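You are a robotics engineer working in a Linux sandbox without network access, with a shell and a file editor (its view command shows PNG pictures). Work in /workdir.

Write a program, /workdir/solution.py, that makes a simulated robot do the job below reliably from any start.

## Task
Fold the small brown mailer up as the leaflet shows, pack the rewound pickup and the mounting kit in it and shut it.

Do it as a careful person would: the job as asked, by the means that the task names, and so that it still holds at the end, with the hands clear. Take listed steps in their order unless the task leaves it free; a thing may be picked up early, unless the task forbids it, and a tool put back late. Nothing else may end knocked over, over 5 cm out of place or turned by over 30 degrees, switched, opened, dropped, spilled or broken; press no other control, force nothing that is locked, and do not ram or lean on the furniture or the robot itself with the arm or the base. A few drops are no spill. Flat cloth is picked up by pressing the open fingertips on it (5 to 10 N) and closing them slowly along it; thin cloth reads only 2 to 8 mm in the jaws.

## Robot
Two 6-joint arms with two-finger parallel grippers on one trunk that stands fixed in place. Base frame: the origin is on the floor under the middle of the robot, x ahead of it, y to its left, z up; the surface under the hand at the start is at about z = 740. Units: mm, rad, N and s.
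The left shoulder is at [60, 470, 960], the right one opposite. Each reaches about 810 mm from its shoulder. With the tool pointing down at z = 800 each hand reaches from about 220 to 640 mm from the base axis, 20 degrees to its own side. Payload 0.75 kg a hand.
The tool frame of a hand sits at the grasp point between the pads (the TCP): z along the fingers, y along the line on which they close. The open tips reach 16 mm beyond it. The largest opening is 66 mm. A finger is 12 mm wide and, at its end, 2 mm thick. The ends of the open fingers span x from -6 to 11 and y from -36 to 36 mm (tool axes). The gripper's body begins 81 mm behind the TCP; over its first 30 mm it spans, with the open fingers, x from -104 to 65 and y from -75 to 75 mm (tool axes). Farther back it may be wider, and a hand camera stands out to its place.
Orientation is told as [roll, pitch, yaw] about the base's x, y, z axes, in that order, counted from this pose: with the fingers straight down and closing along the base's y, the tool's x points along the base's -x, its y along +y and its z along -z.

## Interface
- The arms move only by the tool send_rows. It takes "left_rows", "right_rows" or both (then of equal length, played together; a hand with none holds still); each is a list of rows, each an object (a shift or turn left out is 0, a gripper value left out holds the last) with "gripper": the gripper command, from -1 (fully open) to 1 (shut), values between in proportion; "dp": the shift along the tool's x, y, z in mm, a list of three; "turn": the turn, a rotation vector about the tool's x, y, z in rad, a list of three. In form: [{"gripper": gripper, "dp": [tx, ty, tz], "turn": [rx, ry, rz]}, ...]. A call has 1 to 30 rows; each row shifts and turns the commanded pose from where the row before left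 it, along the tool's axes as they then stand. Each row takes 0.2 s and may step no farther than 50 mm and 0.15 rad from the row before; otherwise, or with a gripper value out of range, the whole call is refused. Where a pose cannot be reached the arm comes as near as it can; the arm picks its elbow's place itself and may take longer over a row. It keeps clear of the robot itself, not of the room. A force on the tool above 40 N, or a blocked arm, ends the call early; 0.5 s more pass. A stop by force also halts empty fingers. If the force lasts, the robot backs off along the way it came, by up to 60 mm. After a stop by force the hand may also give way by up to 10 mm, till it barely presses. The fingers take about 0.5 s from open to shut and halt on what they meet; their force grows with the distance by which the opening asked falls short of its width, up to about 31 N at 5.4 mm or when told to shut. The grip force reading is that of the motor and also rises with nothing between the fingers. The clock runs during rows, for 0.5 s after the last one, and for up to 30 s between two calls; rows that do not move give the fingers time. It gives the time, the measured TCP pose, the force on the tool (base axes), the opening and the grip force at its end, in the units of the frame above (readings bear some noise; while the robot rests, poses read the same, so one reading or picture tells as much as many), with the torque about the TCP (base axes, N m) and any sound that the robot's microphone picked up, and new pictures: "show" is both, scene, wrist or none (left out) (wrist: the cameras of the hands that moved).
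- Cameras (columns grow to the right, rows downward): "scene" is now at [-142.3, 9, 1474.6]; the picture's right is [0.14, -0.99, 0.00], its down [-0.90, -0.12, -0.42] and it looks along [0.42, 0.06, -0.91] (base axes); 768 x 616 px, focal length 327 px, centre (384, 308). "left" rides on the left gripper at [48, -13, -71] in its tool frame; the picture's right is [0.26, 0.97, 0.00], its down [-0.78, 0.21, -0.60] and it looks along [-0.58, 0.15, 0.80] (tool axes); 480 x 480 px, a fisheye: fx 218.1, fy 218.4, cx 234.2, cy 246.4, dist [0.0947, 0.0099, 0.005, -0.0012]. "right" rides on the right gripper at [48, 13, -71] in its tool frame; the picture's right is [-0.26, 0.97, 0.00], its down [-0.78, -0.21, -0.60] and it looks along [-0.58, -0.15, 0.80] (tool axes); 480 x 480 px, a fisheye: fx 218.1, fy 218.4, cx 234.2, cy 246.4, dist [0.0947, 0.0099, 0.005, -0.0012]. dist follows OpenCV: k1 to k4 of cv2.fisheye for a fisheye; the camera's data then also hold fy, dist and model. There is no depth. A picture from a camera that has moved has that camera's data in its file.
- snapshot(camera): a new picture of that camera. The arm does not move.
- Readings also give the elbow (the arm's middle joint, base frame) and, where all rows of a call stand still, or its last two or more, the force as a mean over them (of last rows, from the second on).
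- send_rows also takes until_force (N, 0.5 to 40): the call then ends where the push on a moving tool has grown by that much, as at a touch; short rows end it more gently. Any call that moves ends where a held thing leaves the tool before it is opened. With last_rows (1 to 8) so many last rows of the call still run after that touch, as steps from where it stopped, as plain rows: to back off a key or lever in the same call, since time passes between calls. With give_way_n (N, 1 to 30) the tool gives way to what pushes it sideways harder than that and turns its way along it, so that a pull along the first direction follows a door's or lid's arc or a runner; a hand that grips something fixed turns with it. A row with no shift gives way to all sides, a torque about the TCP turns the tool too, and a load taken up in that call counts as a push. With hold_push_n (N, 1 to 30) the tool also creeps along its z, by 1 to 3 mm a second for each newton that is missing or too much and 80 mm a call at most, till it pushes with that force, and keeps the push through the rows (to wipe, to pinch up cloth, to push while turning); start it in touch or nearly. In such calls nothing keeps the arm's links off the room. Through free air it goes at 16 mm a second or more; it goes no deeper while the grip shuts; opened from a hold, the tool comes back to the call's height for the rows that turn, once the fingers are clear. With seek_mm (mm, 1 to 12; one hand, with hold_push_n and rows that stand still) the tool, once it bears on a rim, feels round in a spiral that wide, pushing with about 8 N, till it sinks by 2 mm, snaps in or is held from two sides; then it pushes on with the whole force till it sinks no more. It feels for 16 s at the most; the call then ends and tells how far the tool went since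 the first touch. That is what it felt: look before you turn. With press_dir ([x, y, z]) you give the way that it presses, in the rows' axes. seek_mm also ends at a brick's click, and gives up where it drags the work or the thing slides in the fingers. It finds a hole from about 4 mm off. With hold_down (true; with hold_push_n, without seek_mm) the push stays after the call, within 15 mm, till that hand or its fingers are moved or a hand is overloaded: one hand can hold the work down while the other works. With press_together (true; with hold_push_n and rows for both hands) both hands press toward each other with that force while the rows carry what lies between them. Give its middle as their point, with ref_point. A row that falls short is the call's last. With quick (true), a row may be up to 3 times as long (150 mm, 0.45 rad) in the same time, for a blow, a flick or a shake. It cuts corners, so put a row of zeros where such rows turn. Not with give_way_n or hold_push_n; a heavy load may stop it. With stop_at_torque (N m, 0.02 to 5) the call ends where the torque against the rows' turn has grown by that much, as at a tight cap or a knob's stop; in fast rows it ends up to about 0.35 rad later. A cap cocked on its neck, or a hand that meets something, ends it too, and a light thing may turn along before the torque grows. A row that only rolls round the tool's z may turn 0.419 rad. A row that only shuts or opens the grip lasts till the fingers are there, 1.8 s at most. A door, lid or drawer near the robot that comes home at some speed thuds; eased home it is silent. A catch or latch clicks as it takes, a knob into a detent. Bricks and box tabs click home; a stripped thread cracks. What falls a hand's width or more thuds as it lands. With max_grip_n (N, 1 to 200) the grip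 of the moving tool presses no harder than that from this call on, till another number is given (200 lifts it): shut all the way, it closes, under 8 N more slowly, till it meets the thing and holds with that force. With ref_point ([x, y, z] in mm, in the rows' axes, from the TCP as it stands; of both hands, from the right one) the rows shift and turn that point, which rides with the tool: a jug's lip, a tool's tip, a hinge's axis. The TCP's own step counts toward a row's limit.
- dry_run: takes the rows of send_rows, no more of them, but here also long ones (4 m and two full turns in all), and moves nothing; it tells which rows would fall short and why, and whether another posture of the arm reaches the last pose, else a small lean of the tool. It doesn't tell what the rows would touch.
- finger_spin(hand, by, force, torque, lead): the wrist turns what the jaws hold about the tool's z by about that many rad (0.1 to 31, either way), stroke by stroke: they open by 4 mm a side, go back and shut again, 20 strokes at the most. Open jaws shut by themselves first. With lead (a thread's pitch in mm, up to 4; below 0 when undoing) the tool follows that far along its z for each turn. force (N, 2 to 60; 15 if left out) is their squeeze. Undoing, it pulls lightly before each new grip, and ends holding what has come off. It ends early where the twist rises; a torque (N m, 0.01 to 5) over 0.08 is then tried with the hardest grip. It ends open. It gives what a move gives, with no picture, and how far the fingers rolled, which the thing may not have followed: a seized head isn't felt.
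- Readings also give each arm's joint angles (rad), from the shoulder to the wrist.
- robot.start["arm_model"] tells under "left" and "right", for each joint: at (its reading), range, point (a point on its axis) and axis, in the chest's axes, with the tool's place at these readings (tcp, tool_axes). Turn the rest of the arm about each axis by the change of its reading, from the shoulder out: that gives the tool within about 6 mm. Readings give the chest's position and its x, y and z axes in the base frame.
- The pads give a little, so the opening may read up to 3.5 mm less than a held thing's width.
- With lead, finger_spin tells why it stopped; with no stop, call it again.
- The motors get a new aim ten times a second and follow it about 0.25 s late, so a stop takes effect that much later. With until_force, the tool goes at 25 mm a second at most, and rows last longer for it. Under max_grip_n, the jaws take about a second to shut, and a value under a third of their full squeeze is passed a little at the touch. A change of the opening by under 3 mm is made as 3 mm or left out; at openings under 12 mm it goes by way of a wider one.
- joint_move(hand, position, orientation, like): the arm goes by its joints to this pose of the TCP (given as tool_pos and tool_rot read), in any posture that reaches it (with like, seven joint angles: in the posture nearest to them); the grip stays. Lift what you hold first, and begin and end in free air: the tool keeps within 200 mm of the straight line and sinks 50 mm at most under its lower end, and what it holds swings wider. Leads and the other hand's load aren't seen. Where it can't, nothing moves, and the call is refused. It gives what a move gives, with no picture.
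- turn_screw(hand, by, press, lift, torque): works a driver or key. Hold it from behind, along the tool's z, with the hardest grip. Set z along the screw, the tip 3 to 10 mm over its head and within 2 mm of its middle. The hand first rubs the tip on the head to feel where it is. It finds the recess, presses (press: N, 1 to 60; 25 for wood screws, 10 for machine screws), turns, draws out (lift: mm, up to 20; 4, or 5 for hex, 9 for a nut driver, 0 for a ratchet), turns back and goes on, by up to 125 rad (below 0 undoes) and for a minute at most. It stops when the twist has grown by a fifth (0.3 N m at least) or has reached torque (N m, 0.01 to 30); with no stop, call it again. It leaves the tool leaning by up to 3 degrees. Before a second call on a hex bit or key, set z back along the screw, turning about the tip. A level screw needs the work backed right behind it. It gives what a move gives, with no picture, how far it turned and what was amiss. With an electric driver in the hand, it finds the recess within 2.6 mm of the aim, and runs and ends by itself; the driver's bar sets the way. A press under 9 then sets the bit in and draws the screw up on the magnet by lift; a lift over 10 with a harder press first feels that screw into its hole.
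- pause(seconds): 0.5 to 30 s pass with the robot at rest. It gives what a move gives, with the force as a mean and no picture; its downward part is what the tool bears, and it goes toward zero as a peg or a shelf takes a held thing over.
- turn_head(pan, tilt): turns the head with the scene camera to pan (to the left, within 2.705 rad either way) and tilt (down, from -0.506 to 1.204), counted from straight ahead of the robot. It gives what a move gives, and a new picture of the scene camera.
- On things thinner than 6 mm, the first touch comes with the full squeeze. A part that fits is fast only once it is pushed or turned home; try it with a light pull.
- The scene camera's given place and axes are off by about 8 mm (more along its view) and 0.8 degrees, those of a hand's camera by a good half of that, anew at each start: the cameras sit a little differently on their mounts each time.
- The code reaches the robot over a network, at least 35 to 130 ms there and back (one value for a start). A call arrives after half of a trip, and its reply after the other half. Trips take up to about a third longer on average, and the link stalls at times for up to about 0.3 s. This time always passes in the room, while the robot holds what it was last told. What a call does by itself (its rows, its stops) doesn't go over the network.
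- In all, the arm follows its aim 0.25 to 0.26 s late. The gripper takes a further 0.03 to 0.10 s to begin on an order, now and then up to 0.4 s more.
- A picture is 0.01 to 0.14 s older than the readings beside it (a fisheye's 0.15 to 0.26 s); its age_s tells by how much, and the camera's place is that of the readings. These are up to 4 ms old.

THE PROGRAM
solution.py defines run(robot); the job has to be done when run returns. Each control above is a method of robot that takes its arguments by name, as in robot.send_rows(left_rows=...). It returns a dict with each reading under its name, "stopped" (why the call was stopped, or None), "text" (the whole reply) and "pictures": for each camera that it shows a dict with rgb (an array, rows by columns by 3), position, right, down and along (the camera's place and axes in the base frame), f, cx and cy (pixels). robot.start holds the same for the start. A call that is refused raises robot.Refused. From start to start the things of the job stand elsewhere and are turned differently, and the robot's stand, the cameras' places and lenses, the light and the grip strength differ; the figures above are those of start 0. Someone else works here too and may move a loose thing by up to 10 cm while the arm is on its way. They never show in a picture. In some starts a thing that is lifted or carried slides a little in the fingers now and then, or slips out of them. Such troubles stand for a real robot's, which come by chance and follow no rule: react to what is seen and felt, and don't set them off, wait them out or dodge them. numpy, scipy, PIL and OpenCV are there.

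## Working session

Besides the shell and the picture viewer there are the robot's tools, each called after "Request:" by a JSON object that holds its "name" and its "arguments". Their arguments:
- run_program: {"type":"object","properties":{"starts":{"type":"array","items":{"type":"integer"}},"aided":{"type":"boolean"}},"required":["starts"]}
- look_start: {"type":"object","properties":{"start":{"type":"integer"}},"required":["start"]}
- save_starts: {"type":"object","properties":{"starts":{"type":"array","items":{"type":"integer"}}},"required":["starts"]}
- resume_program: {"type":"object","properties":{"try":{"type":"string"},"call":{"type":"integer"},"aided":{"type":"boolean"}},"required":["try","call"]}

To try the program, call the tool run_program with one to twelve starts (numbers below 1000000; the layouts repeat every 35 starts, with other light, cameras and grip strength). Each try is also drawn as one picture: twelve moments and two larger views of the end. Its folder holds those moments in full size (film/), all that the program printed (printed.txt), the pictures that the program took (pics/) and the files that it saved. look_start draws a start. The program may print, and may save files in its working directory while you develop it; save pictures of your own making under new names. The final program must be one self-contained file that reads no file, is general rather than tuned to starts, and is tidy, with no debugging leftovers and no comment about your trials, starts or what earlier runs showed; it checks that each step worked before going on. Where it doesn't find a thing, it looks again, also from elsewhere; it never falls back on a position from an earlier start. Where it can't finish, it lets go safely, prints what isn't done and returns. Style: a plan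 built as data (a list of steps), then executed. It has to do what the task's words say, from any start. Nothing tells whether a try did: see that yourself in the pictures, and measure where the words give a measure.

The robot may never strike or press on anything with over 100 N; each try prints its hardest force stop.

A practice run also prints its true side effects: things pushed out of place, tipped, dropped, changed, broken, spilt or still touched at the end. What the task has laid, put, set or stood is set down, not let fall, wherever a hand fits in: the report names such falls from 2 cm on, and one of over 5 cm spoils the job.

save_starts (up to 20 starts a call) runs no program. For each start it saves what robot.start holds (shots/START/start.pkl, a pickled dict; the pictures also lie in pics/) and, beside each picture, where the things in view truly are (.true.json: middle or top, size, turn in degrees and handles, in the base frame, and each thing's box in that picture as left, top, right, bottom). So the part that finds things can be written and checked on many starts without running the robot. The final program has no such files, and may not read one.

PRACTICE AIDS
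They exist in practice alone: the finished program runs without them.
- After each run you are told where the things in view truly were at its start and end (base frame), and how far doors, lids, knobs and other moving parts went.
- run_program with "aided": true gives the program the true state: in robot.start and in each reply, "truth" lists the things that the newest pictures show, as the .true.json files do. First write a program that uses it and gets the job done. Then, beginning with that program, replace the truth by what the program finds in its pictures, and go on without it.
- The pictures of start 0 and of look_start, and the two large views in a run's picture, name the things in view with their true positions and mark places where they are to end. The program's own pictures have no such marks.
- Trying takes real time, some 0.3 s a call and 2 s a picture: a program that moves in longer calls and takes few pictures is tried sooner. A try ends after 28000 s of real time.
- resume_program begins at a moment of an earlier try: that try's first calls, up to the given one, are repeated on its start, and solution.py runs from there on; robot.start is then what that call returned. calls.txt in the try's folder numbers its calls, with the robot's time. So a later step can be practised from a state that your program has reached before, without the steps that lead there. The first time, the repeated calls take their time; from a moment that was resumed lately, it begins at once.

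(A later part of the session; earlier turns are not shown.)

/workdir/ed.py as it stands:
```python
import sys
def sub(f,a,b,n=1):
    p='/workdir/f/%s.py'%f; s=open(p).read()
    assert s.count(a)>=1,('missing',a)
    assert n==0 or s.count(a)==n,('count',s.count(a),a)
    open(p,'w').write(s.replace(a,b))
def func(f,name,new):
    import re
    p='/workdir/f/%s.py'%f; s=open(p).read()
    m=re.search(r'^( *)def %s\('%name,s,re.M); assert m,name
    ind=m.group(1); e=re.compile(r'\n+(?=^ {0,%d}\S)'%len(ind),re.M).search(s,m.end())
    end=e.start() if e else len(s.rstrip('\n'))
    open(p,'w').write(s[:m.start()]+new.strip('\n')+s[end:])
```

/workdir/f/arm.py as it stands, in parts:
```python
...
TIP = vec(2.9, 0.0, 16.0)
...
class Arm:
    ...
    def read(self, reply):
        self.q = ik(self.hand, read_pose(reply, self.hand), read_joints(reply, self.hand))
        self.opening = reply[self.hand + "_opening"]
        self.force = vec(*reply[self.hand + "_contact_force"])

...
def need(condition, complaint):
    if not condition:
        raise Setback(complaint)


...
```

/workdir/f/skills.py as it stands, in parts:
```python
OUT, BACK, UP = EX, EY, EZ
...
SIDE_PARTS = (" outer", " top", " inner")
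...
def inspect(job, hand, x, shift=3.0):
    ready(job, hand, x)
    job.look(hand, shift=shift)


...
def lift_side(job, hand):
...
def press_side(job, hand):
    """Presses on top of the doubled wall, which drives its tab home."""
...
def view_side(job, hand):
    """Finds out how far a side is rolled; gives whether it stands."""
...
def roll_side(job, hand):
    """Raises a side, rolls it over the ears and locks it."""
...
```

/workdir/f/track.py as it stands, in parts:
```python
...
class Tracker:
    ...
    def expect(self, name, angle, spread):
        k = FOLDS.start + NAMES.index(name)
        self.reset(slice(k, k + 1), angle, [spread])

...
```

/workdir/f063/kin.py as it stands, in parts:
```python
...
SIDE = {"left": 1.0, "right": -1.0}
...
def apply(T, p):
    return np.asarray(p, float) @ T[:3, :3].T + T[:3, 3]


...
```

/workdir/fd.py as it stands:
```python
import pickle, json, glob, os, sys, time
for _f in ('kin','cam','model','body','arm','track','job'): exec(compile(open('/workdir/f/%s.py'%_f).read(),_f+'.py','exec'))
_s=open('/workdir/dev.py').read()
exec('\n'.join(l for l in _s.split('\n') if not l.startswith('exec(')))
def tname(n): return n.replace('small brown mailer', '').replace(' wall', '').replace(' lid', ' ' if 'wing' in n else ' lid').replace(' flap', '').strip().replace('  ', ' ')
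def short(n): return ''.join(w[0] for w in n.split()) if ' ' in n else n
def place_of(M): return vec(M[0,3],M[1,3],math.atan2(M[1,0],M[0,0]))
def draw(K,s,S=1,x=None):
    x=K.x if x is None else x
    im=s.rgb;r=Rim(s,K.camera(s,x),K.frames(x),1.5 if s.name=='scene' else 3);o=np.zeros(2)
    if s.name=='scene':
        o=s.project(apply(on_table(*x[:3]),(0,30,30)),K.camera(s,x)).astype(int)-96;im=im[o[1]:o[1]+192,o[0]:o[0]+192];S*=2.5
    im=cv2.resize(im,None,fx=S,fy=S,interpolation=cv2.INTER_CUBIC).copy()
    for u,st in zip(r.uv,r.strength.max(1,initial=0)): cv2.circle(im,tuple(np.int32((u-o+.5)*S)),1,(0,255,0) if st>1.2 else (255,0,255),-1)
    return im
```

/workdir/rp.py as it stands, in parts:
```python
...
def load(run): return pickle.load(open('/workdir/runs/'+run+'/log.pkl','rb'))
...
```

```bash
cd /workdir; cat > e2.py <<'E'
exec(open('/workdir/ed.py').read())
func('skills','roll_side','''def roll_side(job, hand):
    """Raises a side, rolls it over the ears and locks it."""
    if job.attempt:
        view_side(job, hand)
        lift_side(job, hand)
    else:
        job.clicks = 0
    for work in (crease_top, seat_side):
        if not job.clicks:
            work(job, hand)
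    if not job.clicks and view_side(job, hand):
        press_side(job, hand)
    need(job.clicks, "the side's tab didn't click into its slot")
    for part, angle in zip(SIDE_PARTS + (" back ear", " front ear"), (90, 83, 96, 90, 90)):
        job.expect(hand + part, angle, 1)
    inspect(job, hand, -BACK, shift=5)
''')
E
python3 e2.py; ./sh_ 063_start45 228 345 | cut -c1-150
```

```text
  228 station:27 r at 137 0 6 err -2 1 4 F 8 -7 12 op 0 | | 309 13 -89 
  229 station:29 r at 136 51 4 err -2 -3 1 F 9 -16 17 op 0 | | 337 17 -90 
  230 station:30 r at 139 47 49 err -0 0 -1 F -9 12 -8 op 0 | | 337 17 -90 
L 234 station:32 slr share 0.18 off 12.0 51.1 3.1°
L 234 station:32 slr share 0.97 off 0.2 -0.2 0.2°
  235 station:24 l at -140 1 30 err -0 1 0 F 6 12 -7 op 0 | | 337 17 -90 
  236 station:24 r at 140 1 30 err -0 0 -0 F -8 10 -8 op 0 | | 337 17 -90 
L 240 station:25 slr share 0.98 off 0.3 0.0 0.2°
  241 station:27 r at 138 -0 6 err -1 -0 4 F 9 -10 11 op 0 | | 338 16 -90 
  242 station:29 r at 136 41 5 err 1 -1 2 F 13 -14 19 op 0 | | 366 18 -97 
  243 station:30 r at 136 35 49 err 0 0 -1 F -9 10 -9 op 0 | | 366 18 -97 
L 247 station:32 slr share 0.97 off -0.4 1.4 -0.0°
  248 station:24 l at -141 1 29 err -1 -0 -1 F -1 3 4 op 0 | | 366 18 -97 
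  249 station:24 r at 139 2 29 err -0 1 -1 F -10 10 -9 op 0 | | 366 18 -97 
L 253 station:25 slr share 0.98 off -0.4 1.5 -0.0°
  254 station:27 r at 136 3 5 err -2 1 3 F 7 -7 9 op 0 | | 367 16 -97 
  255 station:29 r at 135 47 5 err 1 4 2 F 12 -8 15 op 0 | | 367 16 -97 
  256 station:30 r at 135 36 49 err -1 1 -1 F -9 10 -9 op 0 | | 367 17 -97 
L 260 station:32 slr share 0.97 off -0.9 2.9 0.1°
  261 station:24 l at -141 2 29 err -0 -1 -1 F -6 -11 4 op 0 | | 367 17 -97 
  262 station:24 r at 139 4 30 err -0 1 -0 F -9 10 -8 op 0 | | 367 17 -97 
L 266 station:25 slr share 0.97 off -0.9 2.9 0.1°
  267 station:27 r at 137 4 6 err -1 1 4 F 10 -7 11 op 0 | | 367 16 -98 
  268 station:29 r at 135 46 5 err 2 4 2 F 13 -9 15 op 0 | | 368 15 -98 
  269 station:30 r at 133 36 49 err -1 1 -1 F -9 10 -9 op 0 | | 368 16 -98 
L 273 station:32 slr share 0.97 off -1.3 3.5 0.5°
  274 station:24 l at -142 1 29 err -1 -2 -1 F -7 -11 5 op 0 | | 368 16 -98 
  275 station:24 r at 139 5 30 err 0 1 0 F -9 11 -9 op 0 | | 368 16 -98 
L 279 station:25 slr share 0.97 off -1.3 3.5 0.4°
  280 station:27 r at 136 5 6 err -1 1 4 F 10 -7 13 op 0 | | 369 15 -98 
  281 station:29 r at 134 44 5 err 3 3 2 F 16 -12 18 op 0 | | 369 15 -98 
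  282 station:30 r at 133 36 48 err -0 1 -2 F -9 10 -9 op 0 | | 369 15 -98 
L 286 station:32 slr share 0.97 off -2.0 4.7 0.6°
  287 station:24 l at -143 2 29 err -1 -1 -1 F -4 -11 5 op 0 | | 369 15 -98 
  288 station:24 r at 137 8 30 err -1 1 0 F -10 10 -8 op 0 | | 369 15 -98 
L 292 station:25 slr share 0.97 off -2.0 4.7 0.5°
  293 station:27 r at 135 7 6 err -2 1 4 F 9 -7 10 op 0 | | 370 14 -98 
  294 station:29 r at 134 40 5 err 1 0 2 F 14 -11 18 op 0 | | 371 16 -98 
  295 station:30 r at 134 33 50 err -1 -0 -0 F -10 10 -9 op 0 | | 371 16 -98 
L 299 station:32 slr share 0.97 off -2.3 5.4 0.7°
XX 299 the mailer didn't go where it should
  304 stand_down:8 l at -143 -6 50 err 0 -0 -0 F -1 -2 -0 op 0 | | 371 16 -98 
  305 stand_down:9 l at -143 -6 50 err 0 0 0 F 1 1 -0 op 18 | | 371 16 -98 
  306 stand_down:10 l at -178 -10 131 err 1 1 -0 F 2 2 -7 op 18 | back=83 | 371 16 -98 
  308 stand_down:8 r at 134 31 51 err 0 -1 0 F 2 -4 -3 op 0 | | 371 16 -98 
  309 stand_down:9 r at 135 32 50 err 1 -1 -0 F 4 -5 -1 op 18 | | 371 16 -98 
  310 stand_down:10 r at 169 39 131 err -1 1 -0 F -10 10 -7 op 18 | | 371 16 -98 
L 313 lift_ear:4 s share 0.97 off -2.3 5.4 0.7°
  314 station:24 l at -143 2 30 err -1 -2 0 F -6 -11 5 op 0 | | 371 16 -98 
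  315 station:24 r at 137 8 32 err -1 1 2 F -2 3 6 op 0 | | 371 16 -98 
L 319 station:25 slr share 0.97 off -2.3 5.3 0.7°
  320 station:27 r at 135 7 6 err -2 1 4 F 13 -9 14 op 0 | | 371 15 -98 
  321 station:29 r at 133 44 5 err 1 4 2 F 11 -8 16 op 0 | | 371 16 -98 
  322 station:30 r at 134 32 48 err 0 -0 -2 F -8 10 -9 op 0 | | 371 16 -98 
L 326 station:32 slr share 0.98 off -2.4 6.0 0.5°
  327 station:24 l at -143 3 30 err -1 -2 0 F -5 -12 4 op 0 | | 371 16 -98 
  328 station:24 r at 138 8 33 err 0 1 3 F -2 3 5 op 0 | | 371 16 -98 
L 332 station:25 slr share 0.97 off -2.4 6.0 0.5°
  333 station:27 r at 136 8 6 err -2 1 4 F 11 -6 13 op 0 | | 371 15 -98 
  334 station:29 r at 135 26 5 err -2 1 2 F 6 -10 13 op 0 | | 379 17 -95 
  335 station:30 r at 137 18 48 err 0 0 -2 F -8 11 -9 op 0 | | 379 16 -95 
L 339 station:32 slr share 0.98 off -2.5 6.0 0.4°
  340 station:24 l at -143 2 30 err -1 -3 0 F -5 -11 5 op 0 | | 379 16 -95 
  341 station:24 r at 137 7 31 err -0 -0 1 F -2 4 5 op 0 | | 379 16 -95 
L 345 station:25 slr share 0.97 off -2.5 6.1 0.4°
```

```bash
cd /workdir; ./sh_ 063_start45 196 228 | cut -c1-150; ./sh_ 063_start45 346 375 | cut -c1-150; cat > t11.py <<'E'
exec(open('/workdir/fd.py').read())
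log=pickle.load(open(glob.glob('/workdir/runs/%s'%sys.argv[1])[0]+'/log.pkl','rb'))
ims=[]
for d in log:
    if d['kind']=='shot' and d['n'] in map(int,sys.argv[2:]):
        im=d['pic']['rgb']
        if d['name']=='scene': im=cv2.resize(im[60:300,264:504],(480,480),interpolation=cv2.INTER_CUBIC)
        ims.append(im)
rows=[np.hstack(ims[i:i+3]+[ims[0]*0]*(3-len(ims[i:i+3]))) for i in range(0,len(ims),3)]
cv2.imwrite('/workdir/v/p.png',np.vstack(rows)[...,::-1])
E
python3 t11.py 063_start45 277 278 279
```

```text
  196 scoop:21 l at -74 74 72 err -0 2 -1 F -2 -4 -9 op 42 | lbe=35 | 310 15 -89 
  197 ready:5 l at -189 -14 120 err 2 2 0 F 9 10 -2 op 42 | | 310 15 -89 
L 200 scoop:23 sl share 0.81 off 0.2 0.4 0.0°
  201 let_go:15 r at 78 15 27 err 0 -1 -1 F -10 9 -10 op 60 | | 310 15 -89 
  202 hold_down:11 r at 151 1 32 err -0 1 -0 F -8 9 -11 op 60 | | 310 15 -89 
L 205 hold_down:12 sl share 0.82 off 0.5 0.2 0.0°
  206 hold_down:13 r at 134 1 7 err -0 1 2 F 6 -7 9 op 60 | | 310 15 -89 
  207 hold_down:15 r at 134 0 7 err 0 -0 -1 F 0 -4 16 op 60 | | 310 15 -89 
  208 raise_wall:17 l at -131 76 59 err 0 -2 -1 F -5 -10 5 op 26 | | 310 15 -89 
  209 raise_wall:18 l at -98 78 17 err -1 -0 -1 F -7 -9 8 op 26 | | 310 15 -89 
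  210 raise_wall:19 l at -96 79 17 err 1 0 -1 F -8 -8 9 op 2 | lbe=42 | 310 15 -89 
  211 raise_wall:22 l at -102 52 26 err -5 26 7 F 1 6 -6 op 2 | back=116 lbe=-26 ro=-5 rt=4 | 310 15 -89 1
  212 raise_wall:22 | back=144 lbe=-38 rbe=-15 | 310 15 -89 1
  213 raise_wall:23 | rbe=-27 ro=-1 rt=2 | 309 15 -89 
  214 raise_wall:24 l at -104 52 23 err 3 -0 2 F 2 5 5 op 2 | back=88 lbe=1 rbe=-13 | 309 15 -89 
  215 raise_wall:25 l at -104 51 23 err 2 -1 2 F 1 2 3 op 30 | | 309 15 -89 
  216 raise_wall:26 l at -158 53 68 err 0 1 -2 F 7 10 -9 op 30 | | 309 15 -89 
  217 ready:5 l at -189 -9 119 err 1 0 -1 F 6 9 -6 op 30 | | 309 15 -89 
L 220 raise_wall:28 sl share 0.87 off 0.4 -0.1 0.1°
  221 let_go:15 r at 182 3 68 err 0 1 -0 F -7 9 -10 op 60 | | 309 14 -89 
  222 station:24 l at -140 -0 29 err 1 -0 -1 F -6 -5 6 op 0 | | 309 14 -89 
  223 station:24 r at 139 2 31 err 0 1 1 F 9 -7 6 op 0 | | 309 14 -89 
L 227 station:25 slr share 0.89 off 0.1 -0.4 0.2°
  228 station:27 r at 137 0 6 err -2 1 4 F 8 -7 12 op 0 | | 309 13 -89 
  346 station:27 r at 136 6 6 err -2 -1 4 F 11 -9 12 op 0 | | 379 16 -95 
  347 station:29 r at 136 7 6 err -1 -1 3 F 10 -13 17 op 0 | | 379 22 -92 
  348 station:30 r at 142 11 48 err 0 -1 -2 F -9 9 -10 op 0 | | 378 20 -92 
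L 352 station:32 slr share 0.98 off -1.9 6.1 0.4°
  353 ready:5 l at -192 -5 120 err 0 0 -0 F 0 -1 -8 op 0 | | 379 20 -92 
  354 ready:5 r at 188 -5 117 err 0 -2 -3 F -7 9 -7 op 0 | | 378 20 -92 
  355 hold_down:11 r at 86 -22 32 err 0 -1 1 F -2 3 5 op 46 | | 379 20 -92 
L 358 hold_down:12 sl share 0.96 off -1.6 6.0 0.4°
  359 hold_down:13 r at 66 -21 8 err -1 -1 2 F 7 -7 10 op 46 | | 379 20 -92 
  360 hold_down:15 r at 66 -21 8 err -0 0 -0 F 2 -1 21 op 46 | | 379 20 -92 
  361 scoop:6 l at -100 -72 27 err -1 -1 -0 F -10 -9 4 op 66 | | 379 20 -92 
L 364 scoop:7 sl share 0.96 off -1.6 6.4 0.3°
  365 scoop:8 l at -99 -70 4 err -0 1 4 F -3 -3 13 op 66 | | 379 20 -92 
  366 scoop:9 l at -99 -70 4 err -0 -0 0 F 5 3 5 op 66 | | 379 20 -92 
  367 scoop:10 l at -105 -69 3 err -4 -0 -1 F -3 1 5 op 43 | | 379 19 -92 
  368 scoop:12 l at -105 -70 3 err -9 1 1 F -24 -12 13 op 43 | | 379 19 -92 
  369 scoop:18 l at -105 -70 3 err -9 1 -0 F -24 -12 12 op 43 | | 379 18 -92 
  370 scoop:18 l at -105 -70 4 err -9 1 -3 F -20 -10 11 op 43 | | 379 18 -92 
  371 scoop:18 l at -105 -70 5 err -8 -1 -4 F -12 -4 -8 op 43 | lfe=3 | 379 17 -91 
  372 scoop:18 l at -106 -70 6 err -9 -1 -7 F -10 -2 -9 op 43 | | 379 17 -91 
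  373 scoop:18 l at -105 -70 10 err -9 -1 -7 F -12 -4 -9 op 43 | lfe=10 | 379 17 -91 
  374 scoop:18 l at -104 -70 15 err -10 -1 -6 F -11 -4 -9 op 43 | lfe=16 | 379 17 -91 
  375 scoop:18 l at -102 -70 22 err -10 -1 -5 F -14 -6 -6 op 43 | lfe=25 | 379 17 -91 
```

View /workdir/v/p.png

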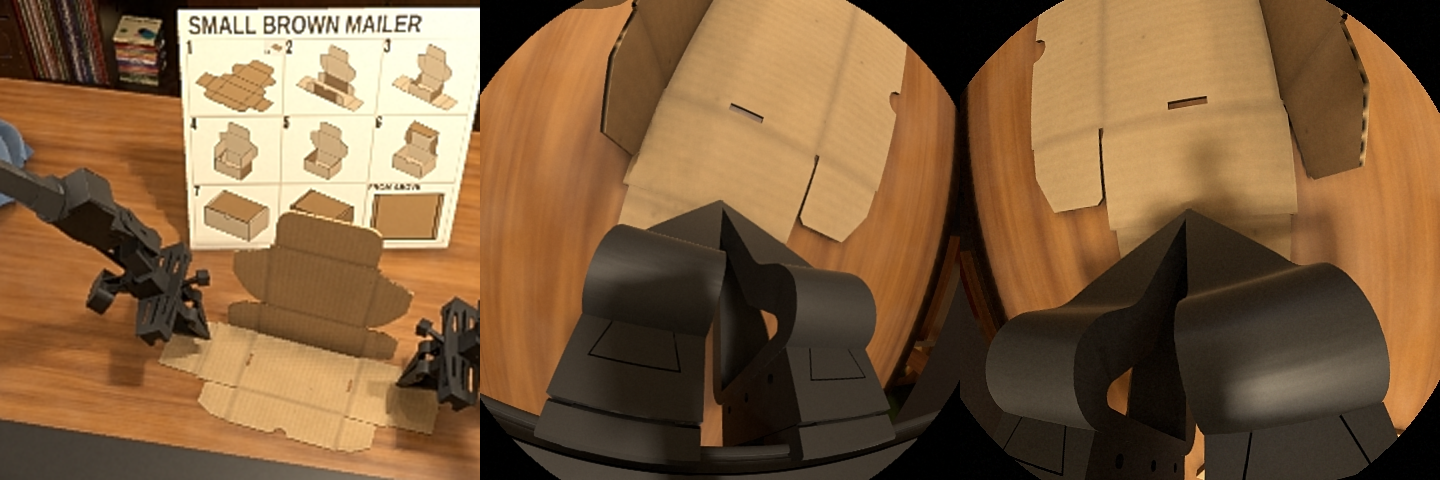

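```bash
cd /workdir; cat > t12.py <<'E'
exec(open('/workdir/fd.py').read())
for run in sorted(glob.glob('/workdir/runs/059_*')+glob.glob('/workdir/runs/063_*')):
    log=[d for d in pickle.load(open(run+'/log.pkl','rb')) if d['kind']=='move']
    out=[]
    for a,b in zip(log,log[1:]):
        if a['where'].startswith('station:27') and b['where'].startswith('station:29'):
            ca,cb=np.array(a['truth']['']['centre'][:2]),np.array(b['truth']['']['centre'][:2])
            m=np.mean([b['now'][h][:2,3]-a['now'][h][:2,3] for h in SIDE],0)
            out.append('%d:(%s)->(%s)'%(a['step'],' '.join('%.0f'%v for v in m),' '.join('%.0f'%v for v in cb-ca)))
    print(run[-11:],*out)
E
python3 t12.py
```

```text
059_start36
059_start38
059_start40
059_start44
059_start46
059_start53
059_start57
059_start61
059_start62
059_start67
063_start35 4:(15 -219)->(19 -197) 4:(-3 -15)->(-2 -12) 9:(10 3)->(9 2)
063_start37 4:(39 -30)->(19 -63) 4:(1 -1)->(1 -6) 4:(2 0)->(1 -1) 7:(-1 10)->(0 4) 9:(9 -2)->(8 -2)
063_start39 4:(-37 -254)->(-15 -215) 4:(-10 -18)->(-7 -11) 9:(84 5)->(80 5)
063_start41 4:(-16 -144)->(7 -116) 4:(-17 -18)->(-13 -4) 7:(-5 -1)->(-4 2) 9:(65 3)->(60 3)
063_start43 4:(68 -132)->(65 -124) 4:(3 -4)->(3 -5) 7:(-1 -2)->(0 -3) 9:(39 9)->(37 9)
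063_start45 4:(52 -94)->(36 -47) 4:(-7 1)->(-5 5) 7:(1 0)->(0 0) 9:(79 5)->(28 4) 9:(51 0)->(29 2) 9:(22 -2)->(0 0) 9:(22 -2)->(1 -1) 9:(20 -1)->(0 0) 9:(17 0)->(1 2) 9:(18 -1)->(0 1) 9:(17 2)->(8 2) 9:(-2 6)->(-1 6)
063_start48 4:(17 -191)->(50 -164) 4:(-32 -18)->(-22 1) 4:(-12 -5)->(-6 2) 7:(-5 -3)->(-3 1) 16:(-3 12)->(2 11)
063_start49 4:(4 -130)->(5 -104) 9:(46 3)->(20 -1) 9:(23 2)->(2 0) 9:(19 -1)->(18 -1)
063_start50 4:(44 -126)->(35 -86) 4:(-7 -3)->(-3 2) 9:(30 4)->(28 2)
063_start51 4:(24 -194)->(3 -183) 4:(24 -14)->(17 -27) 4:(-2 -1)->(-2 -3) 7:(6 8)->(5 4) 9:(44 -0)->(42 0)
063_start54 4:(-39 -133)->(-20 -106) 4:(-20 -8)->(-15 1) 7:(1 0)->(1 0) 16:(-3 10)->(2 9)
063_start79 4:(15 -239)->(34 -199) 4:(-8 -17)->(-6 -11) 9:(-2 9)->(-1 8) 16:(1 10)->(4 11)
```

```bash
cd /workdir; cat > t13.py <<'E'
exec(open('/workdir/fd.py').read())
for run in sorted(glob.glob('/workdir/runs/059_*')+glob.glob('/workdir/runs/063_*')):
    log=[d for d in pickle.load(open(run+'/log.pkl','rb')) if d['kind']=='move']
    out=[]
    for a,b in zip(log,log[1:]):
        if a['where'].startswith('slide:') and b['where'].startswith('slide:'):
            n='order board' if a['step'] in (3,28) else ''
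            if n not in a['truth']: continue
            ca,cb=np.array(a['truth'][n]['centre'][:2]),np.array(b['truth'][n]['centre'][:2])
            m=sum([b['now'][h][:2,3]-a['now'][h][:2,3] for h in SIDE])
            if np.linalg.norm(m)>15: out.append('%d:(%s)->(%s)'%(a['step'],' '.join('%.0f'%v for v in m),' '.join('%.0f'%v for v in cb-ca)))
    print(run[-11:],*out)
E
python3 t13.py; python3 - <<'E'
import pickle,numpy as np
exec(open('/workdir/fd.py').read())
for s in (45,49,39,41):
  log=[d for d in pickle.load(open('/workdir/runs/063_start%d/log.pkl'%s,'rb')) if d['kind']=='move' and d['step']==9 and d['where'][:10] in('station:27','station:29')]
  for d in log[:6]:
    print(s,d['n'],*['%s z %.1f F %s'%(h[0],apply(d['now'][h],TIP)[2]-740,np.round(d[h+'_contact_force'])) for h in SIDE],d['truth']['']['centre'])
E
```

```text
059_start36 3:(-21 -292)->(-15 -281) 4:(29 -171)->(28 -164)
059_start38 3:(-48 -206)->(-46 -202)
059_start40 3:(64 -128)->(62 -121)
059_start44 3:(35 -188)->(36 -187) 4:(29 -162)->(29 -161)
059_start46 3:(81 -256)->(81 -255)
059_start53 3:(-66 -185)->(-63 -184) 28:(70 188)->(70 186)
059_start57 3:(59 -140)->(59 -139) 28:(-52 146)->(-52 147)
059_start61 3:(-19 -221)->(-14 -217) 4:(-75 -162)->(-55 -141) 4:(-18 -20)->(-13 -18)
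059_start62 3:(-55 -137)->(-51 -134) 4:(-0 -84)->(1 -84)
059_start67 3:(57 -290)->(56 -290) 4:(-9 -244)->(-5 -239) 28:(-51 289)->(-49 290)
063_start35 3:(-6 -204)->(-7 -197) 28:(13 197)->(9 193)
063_start37 3:(-1 -75)->(-1 -72) 28:(3 71)->(-1 62)
063_start39 3:(5 -266)->(4 -264) 28:(4 263)->(4 263)
063_start41 3:(54 -146)->(51 -141)
063_start43 3:(52 -164)->(54 -162) 28:(-51 168)->(-51 167)
063_start45 3:(43 -74)->(42 -73) 28:(-50 72)->(-49 70)
063_start48 3:(16 -207)->(16 -196)
063_start49 3:(55 -156)->(50 -152)
063_start50 3:(51 -125)->(46 -121) 28:(-44 120)->(-42 119)
063_start51 3:(65 -197)->(62 -191)
063_start54 3:(-5 -181)->(-7 -180)
063_start79 3:(32 -190)->(34 -186)
45 228 l z 6.3 F [-9. 12. 18.] r z 5.6 F [-7. -8. 12.] [314.0, 11.0, 742.0]
45 229 l z 4.2 F [-18.   7.  17.] r z 4.4 F [-16.  -9.  17.] [342.0, 15.0, 742.0]
45 241 l z 5.9 F [-13.  10.  17.] r z 5.6 F [-10.  -9.  11.] [342.0, 14.0, 742.0]
45 242 l z 5.3 F [-20.  10.  21.] r z 4.6 F [-16. -12.  19.] [371.0, 16.0, 742.0]
45 254 l z 6.1 F [-10.   9.  13.] r z 5.5 F [-8. -6.  9.] [371.0, 14.0, 742.0]
45 255 l z 5.7 F [-20.   9.  22.] r z 4.8 F [-10. -11.  15.] [371.0, 14.0, 742.0]
49 201 l z 5.7 F [-8.  7. 11.] r z 5.6 F [-10.  -9.  15.] [348.0, 18.0, 741.0]
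49 202 l z 5.3 F [-11.  11.  17.] r z 5.2 F [-19. -10.  19.] [368.0, 17.0, 742.0]
49 214 l z 6.2 F [-13.  10.  14.] r z 5.8 F [-10.  -9.  13.] [368.0, 16.0, 742.0]
49 215 l z 5.6 F [-11.   6.  14.] r z 5.5 F [-18. -13.  20.] [370.0, 16.0, 742.0]
49 227 l z 6.5 F [-10.  10.  16.] r z 6.0 F [-12.  -9.  13.] [370.0, 16.0, 742.0]
49 228 l z 5.8 F [-20.   9.  22.] r z 5.8 F [-13. -11.  19.] [388.0, 15.0, 742.0]
39 214 l z 5.7 F [-10.  12.  19.] r z 5.8 F [-6. -8. 15.] [307.0, 11.0, 742.0]
39 215 l z 5.3 F [-18.   9.  20.] r z 5.3 F [-17. -12.  20.] [387.0, 16.0, 742.0]
41 228 l z 6.9 F [-8. 12. 17.] r z 5.4 F [3. 0. 7.] [326.0, 17.0, 742.0]
41 229 l z 6.0 F [-16.   8.  18.] r z 5.2 F [-17. -11.  18.] [386.0, 20.0, 742.0]
```

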